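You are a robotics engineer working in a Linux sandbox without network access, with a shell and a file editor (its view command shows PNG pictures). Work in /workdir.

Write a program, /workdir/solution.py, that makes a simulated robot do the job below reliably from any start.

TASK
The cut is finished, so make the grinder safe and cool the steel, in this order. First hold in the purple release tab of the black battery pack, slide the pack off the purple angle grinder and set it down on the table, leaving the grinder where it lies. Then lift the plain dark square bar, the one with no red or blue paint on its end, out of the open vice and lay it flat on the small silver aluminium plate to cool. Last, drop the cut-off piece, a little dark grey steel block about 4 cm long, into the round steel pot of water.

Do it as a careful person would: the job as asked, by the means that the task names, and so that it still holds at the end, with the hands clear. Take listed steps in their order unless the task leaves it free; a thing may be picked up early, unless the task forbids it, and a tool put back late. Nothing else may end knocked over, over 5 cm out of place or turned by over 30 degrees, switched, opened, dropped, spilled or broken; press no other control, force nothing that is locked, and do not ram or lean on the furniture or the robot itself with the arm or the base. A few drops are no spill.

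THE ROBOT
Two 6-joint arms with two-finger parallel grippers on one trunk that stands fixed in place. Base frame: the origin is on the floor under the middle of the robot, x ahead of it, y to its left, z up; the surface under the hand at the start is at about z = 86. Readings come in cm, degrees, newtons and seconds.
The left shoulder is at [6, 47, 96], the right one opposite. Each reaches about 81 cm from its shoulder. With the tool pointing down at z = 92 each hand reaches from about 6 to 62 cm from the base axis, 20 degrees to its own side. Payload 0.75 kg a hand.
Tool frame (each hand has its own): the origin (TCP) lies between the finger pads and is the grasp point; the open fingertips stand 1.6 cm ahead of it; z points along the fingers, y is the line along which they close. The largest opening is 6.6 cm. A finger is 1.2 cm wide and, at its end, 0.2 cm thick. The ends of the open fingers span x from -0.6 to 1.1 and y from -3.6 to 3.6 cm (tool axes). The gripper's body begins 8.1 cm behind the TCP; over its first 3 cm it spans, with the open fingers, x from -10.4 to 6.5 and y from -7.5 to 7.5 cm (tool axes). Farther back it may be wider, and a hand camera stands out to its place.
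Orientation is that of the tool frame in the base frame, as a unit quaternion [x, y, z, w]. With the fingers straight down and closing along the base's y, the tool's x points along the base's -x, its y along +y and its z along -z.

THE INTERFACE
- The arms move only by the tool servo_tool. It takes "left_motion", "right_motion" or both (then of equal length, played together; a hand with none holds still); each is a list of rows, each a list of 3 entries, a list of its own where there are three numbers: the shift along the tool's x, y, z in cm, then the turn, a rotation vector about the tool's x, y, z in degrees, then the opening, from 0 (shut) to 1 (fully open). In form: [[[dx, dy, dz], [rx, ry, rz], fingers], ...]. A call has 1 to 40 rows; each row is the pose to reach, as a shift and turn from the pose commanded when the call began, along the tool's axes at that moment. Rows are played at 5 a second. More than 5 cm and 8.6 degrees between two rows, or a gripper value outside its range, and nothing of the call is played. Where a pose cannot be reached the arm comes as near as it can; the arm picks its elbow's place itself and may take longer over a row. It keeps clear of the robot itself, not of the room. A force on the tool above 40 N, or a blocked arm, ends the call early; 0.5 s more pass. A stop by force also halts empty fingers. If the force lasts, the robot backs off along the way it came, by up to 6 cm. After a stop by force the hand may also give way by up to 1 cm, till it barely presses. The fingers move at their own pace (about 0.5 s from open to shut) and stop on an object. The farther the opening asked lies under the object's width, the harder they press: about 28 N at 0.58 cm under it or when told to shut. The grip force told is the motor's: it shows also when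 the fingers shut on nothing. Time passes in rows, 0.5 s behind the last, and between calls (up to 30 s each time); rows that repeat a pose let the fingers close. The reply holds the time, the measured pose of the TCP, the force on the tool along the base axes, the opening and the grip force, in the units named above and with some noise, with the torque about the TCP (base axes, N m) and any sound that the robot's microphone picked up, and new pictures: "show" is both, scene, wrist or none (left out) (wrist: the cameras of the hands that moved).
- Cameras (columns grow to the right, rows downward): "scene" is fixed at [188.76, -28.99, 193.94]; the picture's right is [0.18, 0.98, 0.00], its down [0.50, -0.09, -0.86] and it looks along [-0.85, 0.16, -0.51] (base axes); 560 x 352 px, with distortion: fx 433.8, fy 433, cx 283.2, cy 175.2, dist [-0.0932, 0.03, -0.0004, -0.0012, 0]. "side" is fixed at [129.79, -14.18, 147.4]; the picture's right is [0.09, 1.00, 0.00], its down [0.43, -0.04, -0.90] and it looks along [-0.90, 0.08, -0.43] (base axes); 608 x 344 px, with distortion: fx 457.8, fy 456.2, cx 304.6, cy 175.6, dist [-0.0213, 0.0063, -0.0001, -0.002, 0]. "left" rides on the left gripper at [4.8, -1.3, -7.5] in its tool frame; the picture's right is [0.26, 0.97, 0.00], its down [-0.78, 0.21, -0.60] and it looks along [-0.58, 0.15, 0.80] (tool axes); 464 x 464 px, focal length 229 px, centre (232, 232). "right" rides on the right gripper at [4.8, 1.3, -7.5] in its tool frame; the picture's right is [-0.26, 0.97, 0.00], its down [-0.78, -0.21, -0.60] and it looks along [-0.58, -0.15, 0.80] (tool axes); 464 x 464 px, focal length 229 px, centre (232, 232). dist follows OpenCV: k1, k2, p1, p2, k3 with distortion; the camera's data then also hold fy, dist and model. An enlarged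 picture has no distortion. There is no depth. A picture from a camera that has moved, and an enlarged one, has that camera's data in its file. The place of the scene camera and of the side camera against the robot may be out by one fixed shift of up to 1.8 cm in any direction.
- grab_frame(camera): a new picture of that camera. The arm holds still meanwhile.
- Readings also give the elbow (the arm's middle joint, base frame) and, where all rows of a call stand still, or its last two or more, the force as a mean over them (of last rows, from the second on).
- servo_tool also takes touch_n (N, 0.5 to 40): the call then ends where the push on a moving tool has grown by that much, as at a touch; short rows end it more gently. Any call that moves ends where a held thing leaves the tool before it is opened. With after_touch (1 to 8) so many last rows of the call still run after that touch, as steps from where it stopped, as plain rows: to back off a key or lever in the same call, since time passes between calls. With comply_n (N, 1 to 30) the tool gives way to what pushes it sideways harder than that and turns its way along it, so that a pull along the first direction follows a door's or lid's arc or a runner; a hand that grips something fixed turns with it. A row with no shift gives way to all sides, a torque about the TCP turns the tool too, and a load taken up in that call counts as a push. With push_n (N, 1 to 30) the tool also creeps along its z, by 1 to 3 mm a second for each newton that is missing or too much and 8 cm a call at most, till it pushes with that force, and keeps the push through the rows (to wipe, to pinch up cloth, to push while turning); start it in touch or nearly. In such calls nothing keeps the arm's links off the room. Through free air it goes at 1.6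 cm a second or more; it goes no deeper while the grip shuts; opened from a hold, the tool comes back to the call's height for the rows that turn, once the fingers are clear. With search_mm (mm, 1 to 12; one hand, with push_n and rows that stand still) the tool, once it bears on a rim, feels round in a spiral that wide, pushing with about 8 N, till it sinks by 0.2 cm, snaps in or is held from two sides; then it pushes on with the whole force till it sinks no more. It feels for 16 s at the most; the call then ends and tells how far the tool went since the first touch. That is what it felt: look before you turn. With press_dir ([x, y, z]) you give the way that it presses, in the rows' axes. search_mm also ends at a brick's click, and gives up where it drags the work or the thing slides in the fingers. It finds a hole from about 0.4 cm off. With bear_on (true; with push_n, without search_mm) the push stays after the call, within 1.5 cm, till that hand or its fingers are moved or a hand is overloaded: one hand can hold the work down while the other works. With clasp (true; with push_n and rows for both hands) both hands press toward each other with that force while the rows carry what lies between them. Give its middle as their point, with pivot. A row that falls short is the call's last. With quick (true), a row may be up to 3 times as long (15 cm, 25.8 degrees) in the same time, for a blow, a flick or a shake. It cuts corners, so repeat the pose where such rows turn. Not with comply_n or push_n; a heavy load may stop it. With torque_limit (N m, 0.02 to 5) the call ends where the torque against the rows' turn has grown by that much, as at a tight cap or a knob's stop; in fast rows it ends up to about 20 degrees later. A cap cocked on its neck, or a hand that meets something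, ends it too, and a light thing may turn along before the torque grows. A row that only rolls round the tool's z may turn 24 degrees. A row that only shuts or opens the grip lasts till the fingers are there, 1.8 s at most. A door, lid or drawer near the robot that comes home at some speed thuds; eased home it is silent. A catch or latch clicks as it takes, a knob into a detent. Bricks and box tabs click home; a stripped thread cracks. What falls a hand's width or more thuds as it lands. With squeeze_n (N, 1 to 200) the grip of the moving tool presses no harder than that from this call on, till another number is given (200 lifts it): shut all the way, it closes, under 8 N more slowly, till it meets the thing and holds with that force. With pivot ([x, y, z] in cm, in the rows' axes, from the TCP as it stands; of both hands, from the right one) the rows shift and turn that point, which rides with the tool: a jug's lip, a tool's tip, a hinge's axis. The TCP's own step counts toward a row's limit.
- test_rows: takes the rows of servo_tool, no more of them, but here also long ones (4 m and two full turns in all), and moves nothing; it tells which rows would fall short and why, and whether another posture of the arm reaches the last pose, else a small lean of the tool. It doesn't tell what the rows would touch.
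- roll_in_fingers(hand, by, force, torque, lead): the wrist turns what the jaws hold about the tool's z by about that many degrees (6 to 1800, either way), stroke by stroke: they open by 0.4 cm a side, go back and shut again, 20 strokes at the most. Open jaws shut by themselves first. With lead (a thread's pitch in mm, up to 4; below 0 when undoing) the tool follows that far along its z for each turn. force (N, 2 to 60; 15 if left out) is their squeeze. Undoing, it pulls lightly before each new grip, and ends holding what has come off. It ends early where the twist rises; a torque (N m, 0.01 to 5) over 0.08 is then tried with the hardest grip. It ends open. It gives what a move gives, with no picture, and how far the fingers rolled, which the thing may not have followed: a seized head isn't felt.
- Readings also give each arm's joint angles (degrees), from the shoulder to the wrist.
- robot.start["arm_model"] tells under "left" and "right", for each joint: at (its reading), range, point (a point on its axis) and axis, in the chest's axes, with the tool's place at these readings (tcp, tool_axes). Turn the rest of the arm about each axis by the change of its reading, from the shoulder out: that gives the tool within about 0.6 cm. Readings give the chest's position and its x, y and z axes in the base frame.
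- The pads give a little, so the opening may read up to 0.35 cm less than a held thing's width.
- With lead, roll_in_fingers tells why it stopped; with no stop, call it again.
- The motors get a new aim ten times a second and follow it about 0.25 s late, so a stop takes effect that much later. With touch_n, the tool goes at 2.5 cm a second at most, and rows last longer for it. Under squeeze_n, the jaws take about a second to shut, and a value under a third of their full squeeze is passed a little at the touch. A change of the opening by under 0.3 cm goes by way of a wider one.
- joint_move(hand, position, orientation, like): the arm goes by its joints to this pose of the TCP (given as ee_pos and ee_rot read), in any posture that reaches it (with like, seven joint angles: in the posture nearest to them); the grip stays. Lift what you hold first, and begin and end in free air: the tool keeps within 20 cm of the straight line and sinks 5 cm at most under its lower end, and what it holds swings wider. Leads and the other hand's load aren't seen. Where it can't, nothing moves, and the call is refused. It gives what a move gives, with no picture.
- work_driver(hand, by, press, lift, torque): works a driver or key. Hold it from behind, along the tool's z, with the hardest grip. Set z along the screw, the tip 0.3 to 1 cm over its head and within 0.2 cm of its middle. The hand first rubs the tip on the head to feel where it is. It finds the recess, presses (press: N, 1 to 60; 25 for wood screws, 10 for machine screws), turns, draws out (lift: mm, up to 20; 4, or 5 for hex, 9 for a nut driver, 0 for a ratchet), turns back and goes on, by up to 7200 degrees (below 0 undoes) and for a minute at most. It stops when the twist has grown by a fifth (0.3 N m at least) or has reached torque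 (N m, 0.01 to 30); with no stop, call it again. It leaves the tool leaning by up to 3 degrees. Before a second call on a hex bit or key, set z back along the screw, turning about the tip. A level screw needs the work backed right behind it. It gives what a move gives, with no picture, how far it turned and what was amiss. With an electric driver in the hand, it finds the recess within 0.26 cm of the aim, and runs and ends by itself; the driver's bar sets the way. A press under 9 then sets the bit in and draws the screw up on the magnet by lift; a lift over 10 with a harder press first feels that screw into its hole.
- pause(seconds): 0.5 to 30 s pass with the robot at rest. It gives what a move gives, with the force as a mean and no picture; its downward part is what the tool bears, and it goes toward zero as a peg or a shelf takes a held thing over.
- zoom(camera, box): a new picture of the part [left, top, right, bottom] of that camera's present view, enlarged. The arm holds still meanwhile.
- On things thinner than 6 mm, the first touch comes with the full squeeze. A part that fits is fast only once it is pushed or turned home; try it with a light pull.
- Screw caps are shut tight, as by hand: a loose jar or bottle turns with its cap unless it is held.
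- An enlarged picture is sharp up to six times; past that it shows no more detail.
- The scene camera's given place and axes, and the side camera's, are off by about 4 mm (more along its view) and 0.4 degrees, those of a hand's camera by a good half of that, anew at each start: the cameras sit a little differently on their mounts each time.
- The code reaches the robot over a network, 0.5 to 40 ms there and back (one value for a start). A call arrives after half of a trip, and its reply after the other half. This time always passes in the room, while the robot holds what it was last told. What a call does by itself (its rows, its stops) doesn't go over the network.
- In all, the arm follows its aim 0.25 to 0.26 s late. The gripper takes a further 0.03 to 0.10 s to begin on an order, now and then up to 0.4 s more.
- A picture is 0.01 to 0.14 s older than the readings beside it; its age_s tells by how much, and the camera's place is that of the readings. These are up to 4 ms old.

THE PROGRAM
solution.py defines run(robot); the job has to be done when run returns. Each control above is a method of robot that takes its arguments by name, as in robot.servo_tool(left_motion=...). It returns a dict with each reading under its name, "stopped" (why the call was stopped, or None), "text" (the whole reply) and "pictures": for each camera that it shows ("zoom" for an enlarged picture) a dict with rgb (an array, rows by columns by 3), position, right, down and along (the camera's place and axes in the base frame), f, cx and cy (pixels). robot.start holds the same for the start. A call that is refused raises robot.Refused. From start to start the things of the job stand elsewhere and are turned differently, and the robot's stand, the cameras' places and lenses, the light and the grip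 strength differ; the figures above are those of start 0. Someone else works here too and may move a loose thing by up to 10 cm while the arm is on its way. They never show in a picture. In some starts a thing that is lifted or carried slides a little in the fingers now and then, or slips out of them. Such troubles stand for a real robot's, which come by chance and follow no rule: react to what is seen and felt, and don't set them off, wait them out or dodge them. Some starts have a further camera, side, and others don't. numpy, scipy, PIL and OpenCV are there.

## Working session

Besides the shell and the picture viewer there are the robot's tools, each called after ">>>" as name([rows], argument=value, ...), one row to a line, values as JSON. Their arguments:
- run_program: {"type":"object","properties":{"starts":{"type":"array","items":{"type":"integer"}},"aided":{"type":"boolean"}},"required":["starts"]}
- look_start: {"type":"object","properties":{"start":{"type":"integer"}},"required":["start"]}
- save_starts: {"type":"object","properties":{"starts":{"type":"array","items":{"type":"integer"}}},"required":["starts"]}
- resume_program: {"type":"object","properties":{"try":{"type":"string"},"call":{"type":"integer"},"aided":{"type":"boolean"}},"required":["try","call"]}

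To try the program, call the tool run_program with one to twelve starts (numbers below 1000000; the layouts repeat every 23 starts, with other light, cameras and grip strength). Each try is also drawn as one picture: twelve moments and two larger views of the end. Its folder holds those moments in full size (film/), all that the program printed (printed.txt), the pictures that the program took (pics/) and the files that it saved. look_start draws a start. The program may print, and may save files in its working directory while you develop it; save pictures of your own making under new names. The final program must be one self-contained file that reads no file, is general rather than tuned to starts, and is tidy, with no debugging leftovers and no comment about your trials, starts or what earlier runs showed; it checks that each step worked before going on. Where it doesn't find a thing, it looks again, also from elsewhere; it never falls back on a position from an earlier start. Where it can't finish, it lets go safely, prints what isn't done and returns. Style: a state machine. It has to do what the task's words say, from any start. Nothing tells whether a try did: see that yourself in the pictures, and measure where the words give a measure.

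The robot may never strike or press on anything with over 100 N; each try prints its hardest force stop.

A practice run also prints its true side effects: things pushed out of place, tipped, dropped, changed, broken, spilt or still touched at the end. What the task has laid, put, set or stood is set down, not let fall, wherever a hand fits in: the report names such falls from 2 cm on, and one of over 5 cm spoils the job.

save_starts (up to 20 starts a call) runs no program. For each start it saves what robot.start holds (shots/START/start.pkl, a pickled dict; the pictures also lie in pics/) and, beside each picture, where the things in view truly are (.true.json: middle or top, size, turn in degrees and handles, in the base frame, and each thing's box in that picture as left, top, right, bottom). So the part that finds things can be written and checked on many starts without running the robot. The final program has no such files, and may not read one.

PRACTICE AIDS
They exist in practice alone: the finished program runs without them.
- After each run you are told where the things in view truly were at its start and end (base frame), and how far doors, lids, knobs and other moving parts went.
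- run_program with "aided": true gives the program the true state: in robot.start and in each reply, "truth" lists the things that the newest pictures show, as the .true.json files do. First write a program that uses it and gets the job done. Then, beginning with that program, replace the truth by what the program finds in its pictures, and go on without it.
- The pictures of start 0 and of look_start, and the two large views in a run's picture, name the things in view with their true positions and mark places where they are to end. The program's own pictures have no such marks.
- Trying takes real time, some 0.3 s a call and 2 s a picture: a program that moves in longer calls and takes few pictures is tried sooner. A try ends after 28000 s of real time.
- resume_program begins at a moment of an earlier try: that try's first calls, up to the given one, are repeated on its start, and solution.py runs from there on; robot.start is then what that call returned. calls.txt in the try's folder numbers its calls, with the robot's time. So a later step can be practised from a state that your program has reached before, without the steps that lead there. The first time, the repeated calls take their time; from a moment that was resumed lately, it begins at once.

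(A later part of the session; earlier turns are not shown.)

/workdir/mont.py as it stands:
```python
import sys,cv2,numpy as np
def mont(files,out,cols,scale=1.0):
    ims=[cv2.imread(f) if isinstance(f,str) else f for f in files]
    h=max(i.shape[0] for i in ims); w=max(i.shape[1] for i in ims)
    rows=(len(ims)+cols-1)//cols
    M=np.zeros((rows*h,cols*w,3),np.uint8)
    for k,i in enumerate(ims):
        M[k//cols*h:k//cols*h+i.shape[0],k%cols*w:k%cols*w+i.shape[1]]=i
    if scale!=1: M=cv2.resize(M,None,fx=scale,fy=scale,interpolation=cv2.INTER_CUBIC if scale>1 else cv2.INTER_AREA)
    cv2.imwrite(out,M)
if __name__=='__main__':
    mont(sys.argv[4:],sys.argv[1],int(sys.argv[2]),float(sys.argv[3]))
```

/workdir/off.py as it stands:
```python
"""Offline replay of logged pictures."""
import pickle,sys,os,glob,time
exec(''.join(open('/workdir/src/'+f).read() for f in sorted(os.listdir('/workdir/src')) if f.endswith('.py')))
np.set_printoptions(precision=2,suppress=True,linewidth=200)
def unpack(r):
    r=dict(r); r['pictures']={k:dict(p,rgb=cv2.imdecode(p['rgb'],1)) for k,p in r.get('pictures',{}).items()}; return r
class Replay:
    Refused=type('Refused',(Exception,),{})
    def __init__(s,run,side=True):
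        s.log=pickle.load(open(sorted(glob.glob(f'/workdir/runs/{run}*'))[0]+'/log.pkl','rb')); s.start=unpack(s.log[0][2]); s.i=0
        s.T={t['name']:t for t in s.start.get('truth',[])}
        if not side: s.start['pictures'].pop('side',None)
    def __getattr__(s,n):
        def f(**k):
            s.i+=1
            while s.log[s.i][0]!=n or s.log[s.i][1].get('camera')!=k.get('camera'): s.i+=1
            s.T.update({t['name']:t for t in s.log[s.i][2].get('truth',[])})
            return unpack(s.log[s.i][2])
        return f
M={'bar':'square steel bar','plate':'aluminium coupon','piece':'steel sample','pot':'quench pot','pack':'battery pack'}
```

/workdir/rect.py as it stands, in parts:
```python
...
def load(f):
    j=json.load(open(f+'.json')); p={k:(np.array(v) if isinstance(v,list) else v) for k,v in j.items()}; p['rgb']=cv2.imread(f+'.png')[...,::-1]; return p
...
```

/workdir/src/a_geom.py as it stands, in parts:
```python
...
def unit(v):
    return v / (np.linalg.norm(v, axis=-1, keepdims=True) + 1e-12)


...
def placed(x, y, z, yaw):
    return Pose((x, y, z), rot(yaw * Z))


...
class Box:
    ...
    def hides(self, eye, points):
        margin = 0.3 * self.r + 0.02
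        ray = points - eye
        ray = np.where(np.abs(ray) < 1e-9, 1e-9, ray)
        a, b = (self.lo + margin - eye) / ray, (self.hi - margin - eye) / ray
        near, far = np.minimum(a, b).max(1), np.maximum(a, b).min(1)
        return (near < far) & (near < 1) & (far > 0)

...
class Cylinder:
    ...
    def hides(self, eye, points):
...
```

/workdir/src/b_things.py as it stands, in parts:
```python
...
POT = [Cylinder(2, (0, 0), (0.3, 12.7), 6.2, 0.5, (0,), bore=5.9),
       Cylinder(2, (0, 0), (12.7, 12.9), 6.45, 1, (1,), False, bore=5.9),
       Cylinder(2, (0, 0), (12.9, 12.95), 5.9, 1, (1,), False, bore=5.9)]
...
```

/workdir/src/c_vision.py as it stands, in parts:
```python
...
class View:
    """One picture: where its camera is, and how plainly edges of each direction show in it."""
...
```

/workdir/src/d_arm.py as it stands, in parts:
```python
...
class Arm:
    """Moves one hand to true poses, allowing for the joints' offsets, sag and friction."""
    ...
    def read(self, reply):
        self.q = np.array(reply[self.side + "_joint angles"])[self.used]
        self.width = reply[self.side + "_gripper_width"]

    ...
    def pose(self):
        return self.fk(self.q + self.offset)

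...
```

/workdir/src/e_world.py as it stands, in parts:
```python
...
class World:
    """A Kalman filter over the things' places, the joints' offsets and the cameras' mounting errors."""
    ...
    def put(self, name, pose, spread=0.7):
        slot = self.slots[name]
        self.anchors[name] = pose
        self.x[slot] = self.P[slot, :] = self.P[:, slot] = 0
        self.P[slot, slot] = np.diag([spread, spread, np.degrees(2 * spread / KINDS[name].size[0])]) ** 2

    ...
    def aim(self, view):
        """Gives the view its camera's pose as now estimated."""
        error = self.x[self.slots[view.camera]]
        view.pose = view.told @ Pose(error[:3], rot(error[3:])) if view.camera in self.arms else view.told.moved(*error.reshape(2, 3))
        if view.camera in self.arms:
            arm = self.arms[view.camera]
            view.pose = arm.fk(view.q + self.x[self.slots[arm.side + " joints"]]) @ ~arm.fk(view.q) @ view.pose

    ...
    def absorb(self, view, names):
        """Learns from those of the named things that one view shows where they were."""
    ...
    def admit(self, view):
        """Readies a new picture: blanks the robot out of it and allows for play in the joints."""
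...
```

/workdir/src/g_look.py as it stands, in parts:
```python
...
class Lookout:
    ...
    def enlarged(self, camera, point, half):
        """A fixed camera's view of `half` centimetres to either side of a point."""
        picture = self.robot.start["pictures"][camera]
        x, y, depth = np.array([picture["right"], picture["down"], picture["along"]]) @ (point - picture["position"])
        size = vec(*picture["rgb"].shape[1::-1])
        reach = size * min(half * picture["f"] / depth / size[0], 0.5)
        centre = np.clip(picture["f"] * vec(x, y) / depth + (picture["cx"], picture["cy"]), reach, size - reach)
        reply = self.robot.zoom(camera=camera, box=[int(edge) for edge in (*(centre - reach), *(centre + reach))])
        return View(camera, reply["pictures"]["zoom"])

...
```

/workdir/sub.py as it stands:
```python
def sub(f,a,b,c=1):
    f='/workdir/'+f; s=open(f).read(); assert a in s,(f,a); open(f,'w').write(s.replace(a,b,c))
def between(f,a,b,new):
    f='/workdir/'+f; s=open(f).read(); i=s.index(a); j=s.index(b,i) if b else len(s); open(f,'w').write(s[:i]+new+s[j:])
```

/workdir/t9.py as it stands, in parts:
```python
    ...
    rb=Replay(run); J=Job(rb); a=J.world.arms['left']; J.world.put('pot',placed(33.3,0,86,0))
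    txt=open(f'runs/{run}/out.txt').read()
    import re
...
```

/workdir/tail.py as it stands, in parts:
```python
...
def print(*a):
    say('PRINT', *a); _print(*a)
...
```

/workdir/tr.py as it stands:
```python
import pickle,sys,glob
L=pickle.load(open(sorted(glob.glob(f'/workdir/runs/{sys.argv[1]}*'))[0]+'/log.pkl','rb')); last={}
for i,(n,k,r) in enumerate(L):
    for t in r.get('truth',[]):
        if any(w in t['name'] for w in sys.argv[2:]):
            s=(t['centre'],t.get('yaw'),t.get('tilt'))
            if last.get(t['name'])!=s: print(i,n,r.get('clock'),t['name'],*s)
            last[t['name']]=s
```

```bash
cd /workdir && cat > t13.py <<'EOF'
from off import *
from mont import mont
run=sys.argv[1]; calls=[int(a) for a in sys.argv[2:]]
L=pickle.load(open(sorted(glob.glob(f'/workdir/runs/{run}*'))[0]+'/log.pkl','rb'))
ims=[]
for c in calls:
    p=list(unpack(L[c][2])['pictures'].values())[0]
    ims.append((255*(p['rgb'][...,::-1]/255.)**.6).astype('u1'))
mont(ims,'v/m.png',3,1.0)
EOF
python t13.py 035_start18 111 115 120 123 243 247
```

```text
(no output)
```

View /workdir/v/m.png

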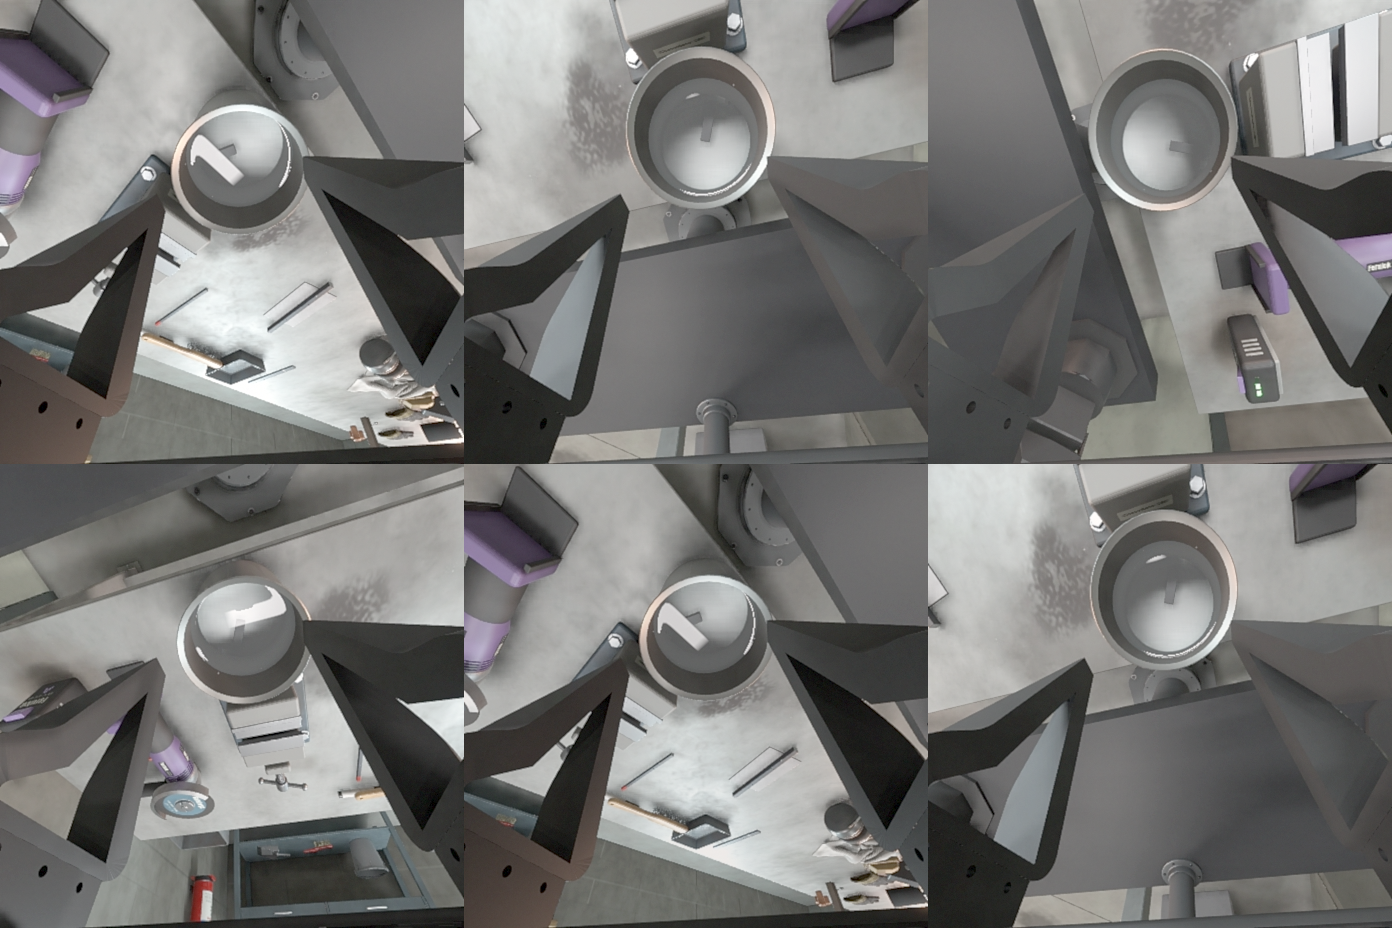

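```bash
cd /workdir && cat > t14.py <<'EOF'
from off import *
import re
from mont import mont
out=[]
for d in sorted(glob.glob('runs/03[1-5]_*')+glob.glob('runs/02[89]_*')+glob.glob('runs/030_*')):
    if not os.path.exists(d+'/log.pkl'): continue
    txt=open(d+'/out.txt').read()
    L=pickle.load(open(d+'/log.pkl','rb')); start=unpack(L[0][2])
    class R: pass
    R.start=start
    T={}; Ts=[]
    for n,k,r in L:
        T=dict(T); T.update({t['name']:t for t in r.get('truth',[])}); Ts.append(T)
    for m in re.finditer(r'view \d+ call (\d+) (left|right) .*\[([^\]]*)\]',txt):
        c,side,off=int(m[1]),m[2],np.array(m[3].split(),float)
        r=L[c][2]; pot=Ts[c]['quench pot']['centre']; pic=r['pictures'][side]
        to=np.array([*pot[:2],86])-pic['position']
        if -unit(to)[2]<0.92 or unit(to)@pic['along']<0.8: continue
        arms={s:Arm(R,s) for s in ('left','right')}
        for a in arms.values(): a.read(r)
        W=World(arms); W.x[W.slots[side+' joints']]=off; W.P*=0.02; arms[side].offset=off
        W.put('pot',placed(*pot[:2],86,0),1.0)
        v=View(side,unpack(r)['pictures'][side]); W.admit(v); W.absorb(v,['pot']); W.aim(v)
        piece=Ts[min(c+1,len(L)-1)]['steel sample']['centre']
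        inside=np.hypot(piece[0]-pot[0],piece[1]-pot[1])<5.5 and piece[2]<90
        out.append((d,c,inside,np.array(piece)-pot,v.rgb,v.open,(v.pose.p,v.pose.R),v.f,v.centre,W['pot'].p))
        print(d,c,inside,flush=True)
pickle.dump(out,open('v/pots.pkl','wb'))
EOF
python t14.py | awk '{print $1,$3}' | sort | uniq -c
```

```text
Traceback (most recent call last):
  File "/workdir/t14.py", line 20, in <module>
    for a in arms.values(): a.read(r)
                            ~~~~~~^^^
  File "<string>", line 487, in read
KeyError: 'left_joint angles'
```

```bash
cd /workdir && python - <<'EOF'
from sub import *
sub('t14.py',"for a in arms.values(): a.read(r)","for a in arms.values(): a.read([e[2] for e in L[:c+1] if 'left_joint angles' in e[2]][-1])")
EOF
python t14.py | awk '{print $1,$3}' | sort | uniq -c
```

```text
      2 runs/030_start35 False
      1 runs/030_start35 True
      1 runs/030_start44 False
      1 runs/031_start46 False
      1 runs/031_start46 True
      3 runs/031_start48 False
      1 runs/031_start48 True
      3 runs/031_start49 False
      1 runs/031_start49 True
      3 runs/031_start57 False
      1 runs/031_start57 True
      2 runs/031_start62 False
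      1 runs/031_start62 True
      2 runs/031_start65 True
      2 runs/031_start66 False
      1 runs/031_start66 True
      3 runs/031_start67 False
      1 runs/031_start67 True
      1 runs/032_start0 False
      3 runs/032_start0 True
      2 runs/032_start11 False
      2 runs/032_start11 True
      2 runs/032_start12 True
      2 runs/032_start16 False
      2 runs/032_start16 True
      3 runs/032_start2 False
      2 runs/032_start3 False
      2 runs/032_start3 True
      1 runs/035_start10 False
      4 runs/035_start10 True
      3 runs/035_start13 False
      2 runs/035_start13 True
      3 runs/035_start15 False
      2 runs/035_start15 True
      1 runs/035_start17 False
      2 runs/035_start17 True
     13 runs/035_start18 True
      3 runs/035_start22 False
      2 runs/035_start22 True
      3 runs/035_start6 False
      2 runs/035_start6 True
      3 runs/035_start7 False
      2 runs/035_start7 True
      3 runs/035_start8 False
      2 runs/035_start8 True
      3 runs/035_start9 False
      2 runs/035_start9 True
```

```bash
cd /workdir && cat > t15.py <<'EOF'
from off import *
from mont import mont
D=pickle.load(open('v/pots.pkl','rb')); ims=[]
def floor(e,step=0.2):
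    d,c,inside,off,rgb,op,(p,R),f,cen,pot=e
    line=np.arange(-6.5,6.51,step); pts=np.stack([*np.meshgrid(line,line),np.full((len(line),)*2,1.2)],-1)+pot
    loc=(pts-p)@R; uv=(f*loc[...,:2]/loc[...,2:]+cen).astype('f4')
    return cv2.remap(rgb,uv,None,cv2.INTER_LINEAR),pts,uv
if __name__=='__main__':
  for e in D:
    im=floor(e,0.11)[0][...,::-1]; im=(255*(im/255.)**.7).astype('u1').copy()
    cv2.putText(im,e[0][5:].replace('_start',':')+' '+'-+'[int(e[2])],(2,11),0,.4,(0,0,255),1); ims.append(im)
  mont(ims,'v/m.png',13,1.0)
EOF
python t15.py
```

```text
(no output)
```

View /workdir/v/m.png

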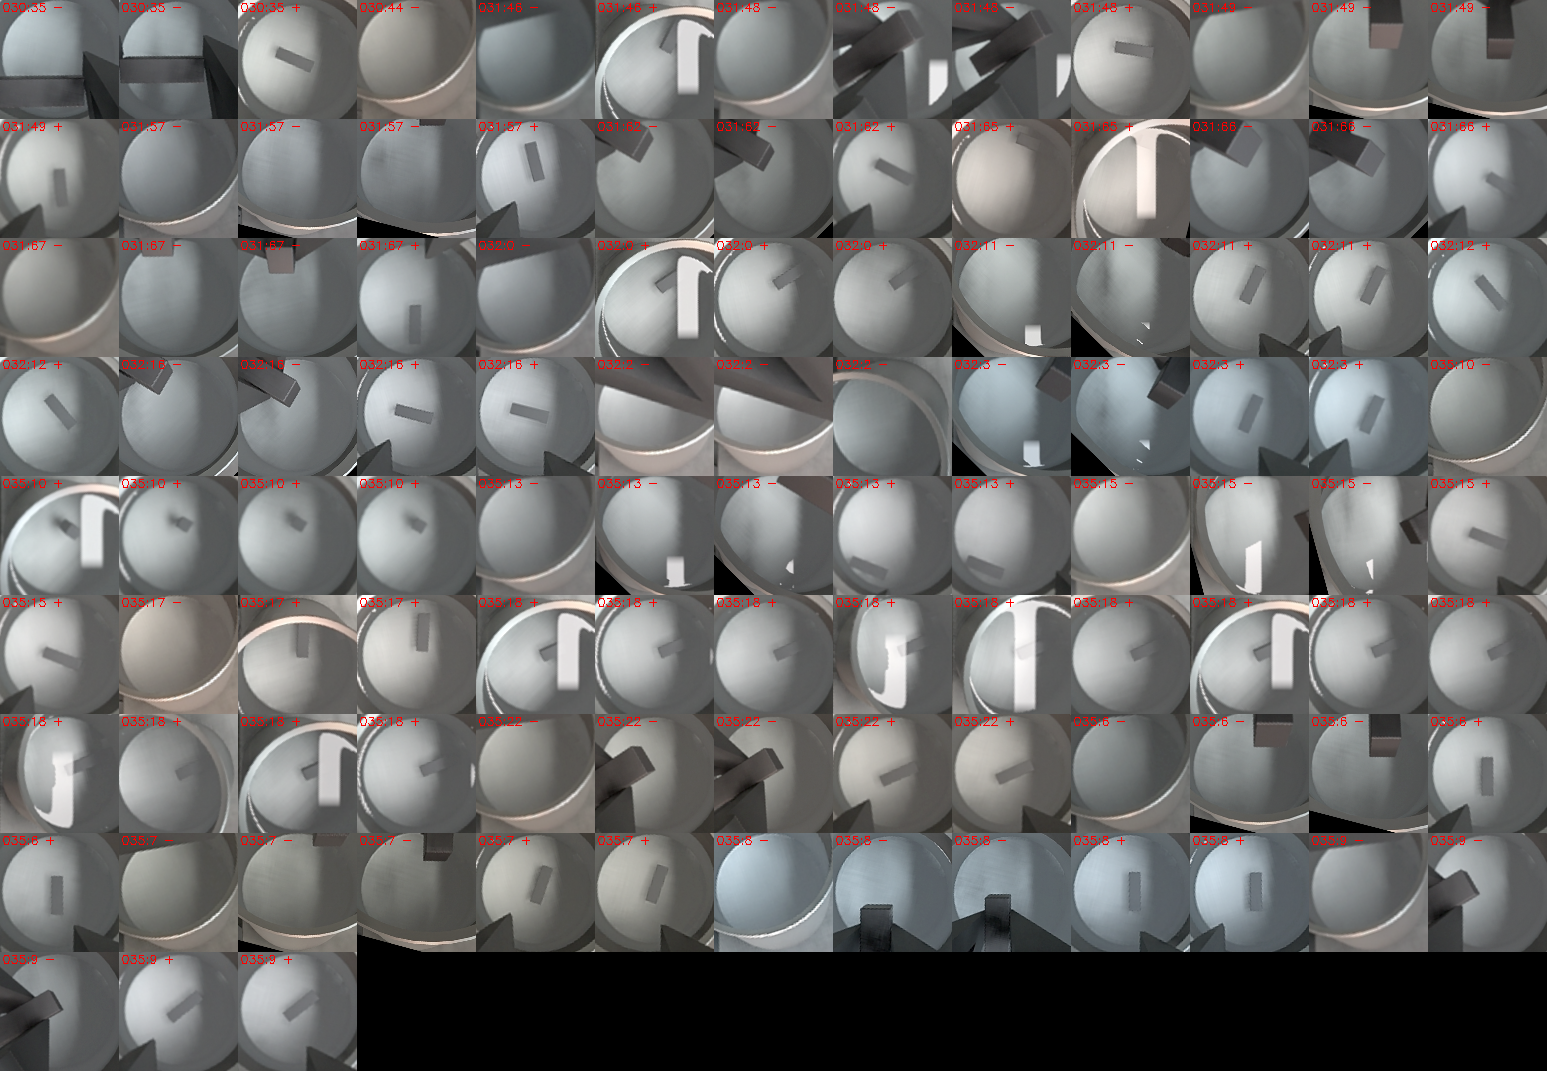

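```bash
cd /workdir && cat > t16.py <<'EOF'
from t15 import *
from collections import defaultdict
def stains(e):
    d,c,inside,off,rgb,op,(p,R),f,cen,pot=e
    im,pts,uv=floor(e,0.2)
    tone=cv2.GaussianBlur(np.log(im.astype('f4')+25)@View.TONES[0],(0,0),1)
    dark=cv2.morphologyEx(tone,cv2.MORPH_BLACKHAT,cv2.getStructuringElement(cv2.MORPH_ELLIPSE,(13,13)))
    flat=pts.reshape(-1,3)-pot
    seen=~POT[0].hides(p-pot,flat)&(np.hypot(*flat[:,:2].T)<5.5)
    seen=seen.reshape(tone.shape)&(cv2.remap(op,uv,None,cv2.INTER_NEAREST)>0)
    return cv2.erode(dark*seen,np.ones((3,3)))
G=defaultdict(list); ims=[]
for e in D:
    s=stains(e); G[e[0],e[2]].append(s)
    im=np.dstack([np.clip(cv2.resize(s,(119,119))*2500,0,255).astype('u1')]*3).copy(); cv2.putText(im,e[0][5:].replace('_start',':')+' '+'-+'[int(e[2])],(2,11),0,.4,(0,0,255),1); ims.append(im)
mont(ims,'v/m.png',13,1.0)
for (d,i),S in sorted(G.items(),key=lambda kv:kv[0][1]):
    print(d[5:],i,np.array([s.max() for s in S]), len(S)>1 and [round(float(np.sort(S[:n],0)[-2].max()),3) for n in range(2,min(len(S),4)+1)])
EOF
python t16.py
```

```text
030_start35 False [0.16 0.15] [0.121]
030_start44 False [0.16] False
031_start46 False [0.12] False
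031_start48 False [0.15 0.4  0.09] [0.132, 0.132]
031_start49 False [0.13 0.22 0.21] [0.084, 0.144]
031_start57 False [0.12 0.1  0.1 ] [0.091, 0.091]
031_start62 False [0.21 0.21] [0.037]
031_start66 False [0.22 0.25] [0.047]
031_start67 False [0.14 0.06 0.05] [0.034, 0.034]
032_start0 False [0.11] False
032_start11 False [0.19 0.17] [0.068]
032_start16 False [0.22 0.23] [0.045]
032_start2 False [0.11 0.12 0.17] [0.112, 0.112]
032_start3 False [0.21 0.25] [0.089]
035_start10 False [0.12] False
035_start13 False [0.15 0.23 0.14] [0.123, 0.123]
035_start15 False [0.14 0.13 0.43] [0.062, 0.062]
035_start17 False [0.13] False
035_start22 False [0.15 0.28 0.28] [0.034, 0.069]
035_start6 False [0.13 0.14 0.28] [0.103, 0.103]
035_start7 False [0.15 0.1  0.25] [0.059, 0.059]
035_start8 False [0.11 0.26 0.21] [0.037, 0.086]
035_start9 False [0.15 0.16 0.19] [0.022, 0.07]
030_start35 True [0.55] False
031_start46 True [0.6] False
031_start48 True [0.44] False
031_start49 True [0.35] False
031_start57 True [0.5] False
031_start62 True [0.54] False
031_start65 True [0.04 0.35] [0.037]
031_start66 True [0.32] False
031_start67 True [0.23] False
032_start0 True [0.45 0.27 0.23] [0.262, 0.262]
032_start11 True [0.32 0.37] [0.315]
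032_start12 True [0.46 0.43] [0.386]
032_start16 True [0.55 0.51] [0.493]
032_start3 True [0.25 0.3 ] [0.247]
035_start10 True [0.62 0.4  0.32 0.34] [0.404, 0.404, 0.404]
035_start13 True [0.18 0.13] [0.128]
035_start15 True [0.45 0.48] [0.432]
035_start17 True [0.19 0.28] [0.162]
035_start18 True [0.52 0.19 0.18 0.27 0.21 0.15 0.49 0.19 0.16 0.33 0.19 0.48 0.19] [0.188, 0.188, 0.188]
035_start22 True [0.32 0.3 ] [0.279]
035_start6 True [0.41 0.37] [0.372]
035_start7 True [0.26 0.21] [0.208]
035_start8 True [0.22 0.27] [0.221]
035_start9 True [0.33 0.29] [0.272]
```

```bash
cd /workdir && python - <<'EOF'
from sub import *
between('t16.py',"    tone=cv2.Gauss","G=default","""    flat=pts.reshape(-1,3)-pot
    seen=~POT[0].hides(p-pot,flat)&(np.hypot(*flat[:,:2].T)<5.9)
    seen=seen.reshape(im.shape[:2])&(cv2.remap(op,uv,None,cv2.INTER_NEAREST)>0)
    seen=cv2.erode(seen.astype('u1'),np.ones((3,3)))
    tone=cv2.GaussianBlur(np.log(im.astype('f4')+25)@View.TONES[0],(0,0),0.8)*seen
    dark=cv2.morphologyEx(tone,cv2.MORPH_BLACKHAT,cv2.getStructuringElement(cv2.MORPH_ELLIPSE,(13,13)))
    return cv2.erode(dark*seen,np.ones((3,3)))
""")
EOF
python t16.py
```

```text
030_start35 False [0.17 0.16] [0.128]
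030_start44 False [0.01] False
031_start46 False [0.04] False
031_start48 False [0.01 0.42 0.07] [0.003, 0.02]
031_start49 False [0.01 0.2  0.24] [0.002, 0.117]
031_start57 False [0.02 0.01 0.1 ] [0.003, 0.004]
031_start62 False [0.24 0.2 ] [0.04]
031_start66 False [0.25 0.21] [0.032]
031_start67 False [0.01 0.01 0.04] [0.008, 0.008]
032_start0 False [0.01] False
032_start11 False [0.15 0.18] [0.07]
032_start16 False [0.22 0.23] [0.01]
032_start2 False [0. 0. 0.] [0.0, 0.0]
032_start3 False [0.15 0.29] [0.088]
035_start10 False [0.01] False
035_start13 False [0.01 0.16 0.14] [0.002, 0.095]
035_start15 False [0.01 0.07 0.47] [0.002, 0.024]
035_start17 False [0.01] False
035_start22 False [0.01 0.33 0.34] [0.013, 0.037]
035_start6 False [0.01 0.14 0.31] [0.01, 0.059]
035_start7 False [0.01 0.01 0.28] [0.002, 0.007]
035_start8 False [0.01 0.21 0.11] [0.012, 0.032]
035_start9 False [0.02 0.16 0.12] [0.013, 0.023]
030_start35 True [0.58] False
031_start46 True [0.4] False
031_start48 True [0.46] False
031_start49 True [0.36] False
031_start57 True [0.51] False
031_start62 True [0.55] False
031_start65 True [0.05 0.13] [0.01]
031_start66 True [0.33] False
031_start67 True [0.24] False
032_start0 True [0.42 0.29 0.24] [0.271, 0.271]
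032_start11 True [0.33 0.39] [0.329]
032_start12 True [0.48 0.43] [0.415]
032_start16 True [0.56 0.52] [0.501]
032_start3 True [0.27 0.32] [0.266]
035_start10 True [0.64 0.41 0.34 0.35] [0.41, 0.41, 0.41]
035_start13 True [0.23 0.14] [0.137]
035_start15 True [0.47 0.5 ] [0.457]
035_start17 True [0.19 0.31] [0.177]
035_start18 True [0.48 0.2  0.21 0.27 0.11 0.16 0.48 0.22 0.17 0.26 0.11 0.48 0.21] [0.203, 0.204, 0.204]
035_start22 True [0.34 0.32] [0.313]
035_start6 True [0.43 0.39] [0.394]
035_start7 True [0.28 0.22] [0.224]
035_start8 True [0.25 0.29] [0.248]
035_start9 True [0.35 0.31] [0.303]
```

View /workdir/v/m.png

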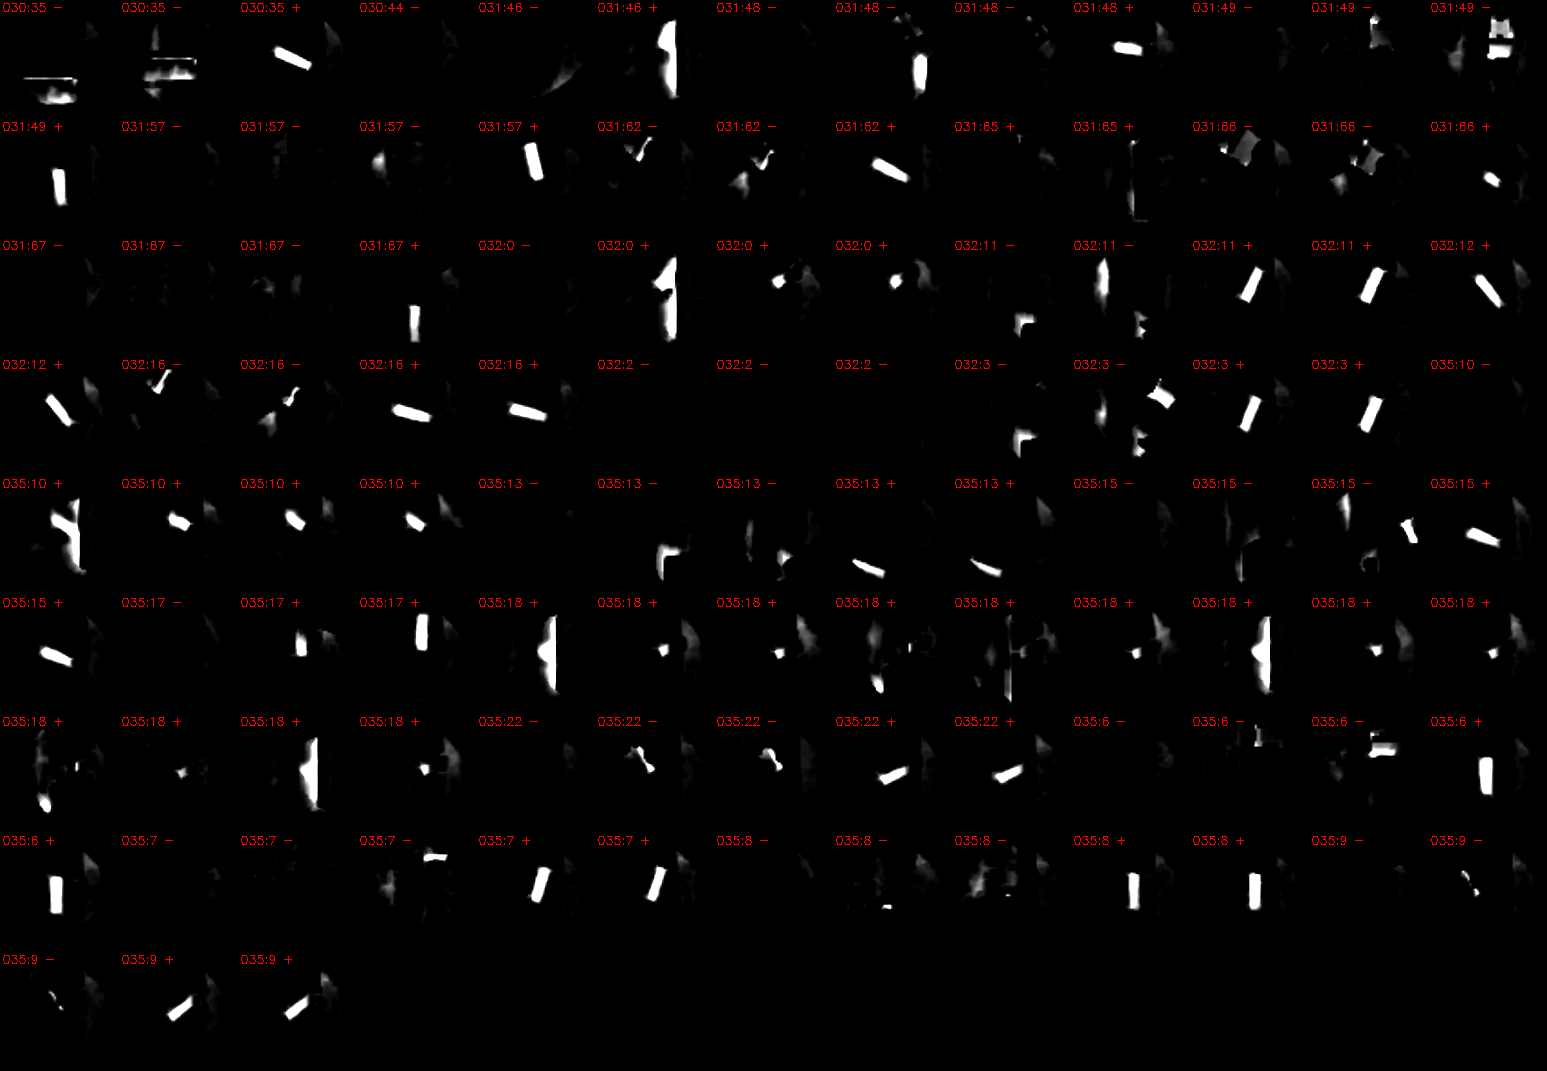

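```bash
cd /workdir && python - <<'EOF'
from sub import *
between('t16.py',"    seen=cv2.erode(seen","G=default","""    tone=cv2.GaussianBlur(np.log(im.astype('f4')+25)@View.TONES[0],(0,0),0.8)
    disc=cv2.getStructuringElement(cv2.MORPH_ELLIPSE,(13,13))
    glint=cv2.morphologyEx(tone,cv2.MORPH_TOPHAT,np.ones((17,17)))>0.22
    seen=cv2.erode((seen&~glint).astype('u1'),np.ones((5,5)))
    dark=cv2.morphologyEx(tone*seen,cv2.MORPH_BLACKHAT,disc)
    return cv2.erode(dark*seen,np.ones((3,3)))
""")
EOF
python t16.py | grep True; cp v/m.png v/m1.png; ls runs/034_start19 | head -30; grep -n 'leads\|==\|sees' runs/034_start19/out.txt | tail -32 | cut -c1-170
```

```text
030_start35 True [0.01] False
031_start46 True [0.06] False
031_start48 True [0.12] False
031_start49 True [0.12] False
031_start57 True [0.] False
031_start62 True [0.02] False
031_start65 True [0.02 0.01] [0.005]
031_start66 True [0.09] False
031_start67 True [0.17] False
032_start0 True [0.02 0.02 0.05] [0.0, 0.014]
032_start11 True [0.08 0.01] [0.003]
032_start12 True [0.02 0.02] [0.012]
032_start16 True [0.01 0.02] [0.004]
032_start3 True [0.06 0.01] [0.006]
035_start10 True [0.07 0.05 0.04 0.04] [0.004, 0.017, 0.039]
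035_start13 True [0.11 0.11] [0.098]
035_start15 True [0.05 0.04] [0.036]
035_start17 True [0.19 0.13] [0.017]
035_start18 True [0.06 0.08 0.11 0.04 0.03 0.09 0.01 0.09 0.09 0.02 0.11 0.01 0.1 ] [0.024, 0.071, 0.071]
035_start22 True [0.06 0.06] [0.033]
035_start6 True [0.11 0.1 ] [0.067]
035_start7 True [0.03 0.14] [0.035]
035_start8 True [0.14 0.1 ] [0.1]
035_start9 True [0.05 0.06] [0.025]
calls.txt
film
film.png
log.pkl
o000.jpg
o001.jpg
o002.jpg
o003.jpg
o004.jpg
o005.jpg
o006.jpg
o007.jpg
o008.jpg
o009.jpg
o010.jpg
o011.jpg
o012.jpg
o013.jpg
o014.jpg
o015.jpg
o016.jpg
out.txt
pics
printed.txt
solution.py
1:== survey call 0 t 0
6:   leads grinder with pack 0.53[ 54.93 -25.51   0.  ] 0.37[ 28.07 -49.51 110.2 ] 0.35[ 41.35  -5.48 177.01]
7:   leads vice 0.66[-0.38  0.07  0.13] 0.32[  -8.48   -0.65 -174.02] 0.29[-25.4   12.13 172.95]
8:   leads pot 0.75[0.   0.07 0.  ] 0.23[24.36  7.99  0.  ]
9:   leads bar 0.76[-0.51  0.16 -0.11] 0.47[ -3.12   0.58 -13.88] 0.20[  5.01   1.36 -18.08]
10:   leads plate 0.83[-0.48  0.19  0.57] 0.48[14.36 -2.93  3.69] 0.41[-33.88 -58.45 -83.66]
11:   leads piece 0.66[-0.54  0.15  2.28] 0.45[  5.8  -40.47  88.71] 0.41[-12.4   -8.47 -29.14]
13:== find_bar call 4 t 33
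19:== grip_bar call 6 t 55
29:   sees bar True 0.79 [-0.1   0.25 -0.07]
34:   sees bar True 0.82 [-0.08  0.25 -0.05]
48:== recover call 27 t 140
51:== find_bar call 28 t 141
57:== grip_bar call 30 t 146
62:   leads bar 0.81[ 2.13 -4.16  0.38] 0.74[ 3.36 -6.76  0.12] 0.66[ 4.2  -8.53 -0.23]
63:   sees bar True 0.85 [ 2.43 -4.84  0.14]
65:== find_bar call 33 t 162
71:== grip_bar call 35 t 167
77:   leads bar 0.83[ 3.29 -6.09  0.78] 0.39[ 2.44 -8.57 -1.53] 0.33[  5.81 -12.02  -1.97]
78:   sees bar True 0.92 [ 3.3  -6.08  0.77]
80:== give_up call 38 t 188
84:== finish call 40 t 194
```

View /workdir/v/m1.png

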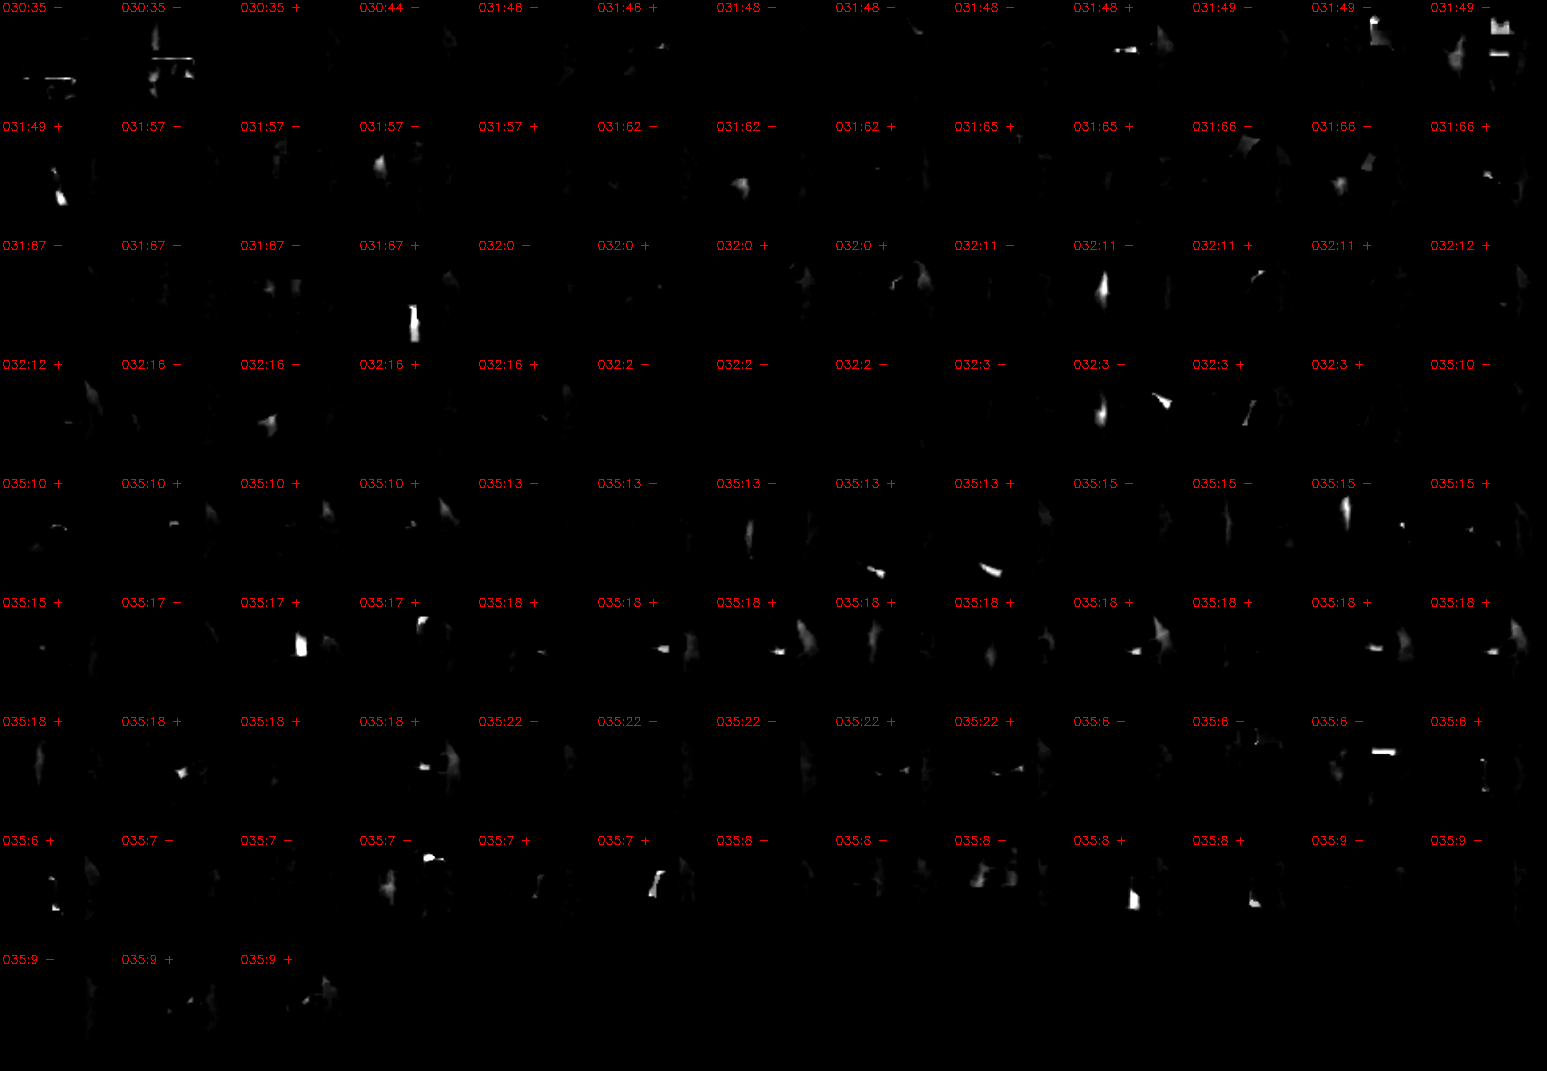

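```bash
cd /workdir && cat > t17.py <<'EOF'
from t15 import *
rows=[]
for e in D:
    d,c,inside,off,rgb,op,(p,R),f,cen,pot=e
    im,pts,uv=floor(e,0.2)
    flat=pts.reshape(-1,3)-pot
    seen=~POT[0].hides(p-pot,flat)&(np.hypot(*flat[:,:2].T)<5.9)
    seen=seen.reshape(im.shape[:2])&(cv2.remap(op,uv,None,cv2.INTER_NEAREST)>0)
    seen=cv2.erode(seen.astype('u1'),np.ones((3,3)))
    tone=cv2.GaussianBlur(np.log(im.astype('f4')+25)@View.TONES[0],(0,0),0.8)
    t=tone[seen>0]
    if inside and len(t): print(d[5:],c,len(t),np.round([np.exp(np.quantile(t,.98))-25,np.quantile(t,.98)-np.quantile(t,.5),np.quantile(t,.98)-np.quantile(t,.7)],2))
EOF
python t17.py | awk '{printf "%s | ", $0; if (NR%2==0) print ""}'
```

```text
030_start35 123 2496 [203.39   0.5    0.25] | 031_start46 122 2072 [205.33   0.23   0.13] | 
031_start48 113 2496 [203.3    0.53   0.28] | 031_start49 138 2260 [200.59   0.58   0.21] | 
031_start57 147 2276 [203.59   0.55   0.26] | 031_start62 105 2300 [182.39   0.53   0.22] | 
031_start65 117 2496 [196.14   0.41   0.19] | 031_start65 123 2056 [242.32   0.32   0.23] | 
031_start66 112 2259 [204.13   0.48   0.18] | 031_start67 120 2245 [195.74   0.49   0.25] | 
032_start0 105 2197 [215.69   0.24   0.13] | 032_start0 109 2496 [198.29   0.42   0.17] | 
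032_start0 114 2496 [175.94   0.48   0.28] | 032_start11 103 2243 [188.94   0.46   0.21] | 
032_start11 109 2297 [205.51   0.59   0.23] | 032_start12 117 2496 [204.78   0.49   0.24] | 
032_start12 123 2496 [206.87   0.54   0.29] | 032_start16 116 2291 [203.21   0.56   0.23] | 
032_start16 122 2289 [197.31   0.47   0.23] | 032_start3 96 2336 [177.06   0.47   0.2 ] | 
032_start3 102 2293 [210.45   0.55   0.2 ] | 035_start10 94 2016 [224.5    0.26   0.13] | 
035_start10 98 2496 [191.45   0.45   0.21] | 035_start10 102 2496 [187.57   0.51   0.34] | 
035_start10 105 2496 [201.83   0.52   0.28] | 035_start13 102 2496 [211.99   0.49   0.21] | 
035_start13 107 2496 [180.59   0.46   0.18] | 035_start15 131 2262 [187.36   0.41   0.2 ] | 
035_start15 136 2204 [214.89   0.56   0.22] | 035_start17 97 1972 [192.25   0.46   0.22] | 
035_start17 100 2496 [205.89   0.51   0.21] | 035_start18 111 2086 [215.38   0.24   0.12] | 
035_start18 115 2496 [199.4    0.4    0.16] | 035_start18 120 2496 [195.86   0.51   0.26] | 
035_start18 123 2058 [240.9    0.38   0.26] | 035_start18 127 2074 [246.42   0.3    0.22] | 
035_start18 131 2496 [190.4    0.53   0.28] | 035_start18 157 2082 [211.1    0.25   0.13] | 
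035_start18 161 2496 [190.58   0.41   0.17] | 035_start18 166 2496 [184.65   0.52   0.26] | 
035_start18 169 2064 [229.72   0.38   0.26] | 035_start18 177 2123 [173.22   0.48   0.32] | 
035_start18 243 2027 [185.04   0.24   0.13] | 035_start18 247 2496 [189.32   0.4    0.16] | 
035_start22 100 2301 [181.83   0.53   0.21] | 035_start22 105 2309 [176.77   0.48   0.22] | 
035_start6 95 2326 [192.27   0.56   0.21] | 035_start6 100 2343 [167.01   0.47   0.21] | 
035_start7 108 2249 [172.97   0.61   0.22] | 035_start7 113 2251 [165.9    0.5    0.22] | 
035_start8 116 2266 [184.19   0.47   0.19] | 035_start8 121 2283 [201.01   0.58   0.2 ] | 
035_start9 117 2249 [203.18   0.56   0.21] | 035_start9 122 2220 [186.98   0.44   0.19] | 
```

```bash
cd /workdir && python mont.py v/m.png 3 0.9 runs/034_start19/o01[1-6].jpg; python tr.py 034_start19 'square' | tail -3
```

```text
24 servo_tool 91.0 square steel bar [52.6, 0.2, 100.4] 90.0 1
25 servo_tool 94.8 square steel bar [55.5, 9.1, 104.9] 111.0 11
26 servo_tool 96.5 square steel bar [54.3, 10.5, 87.5] 116.0 96
```

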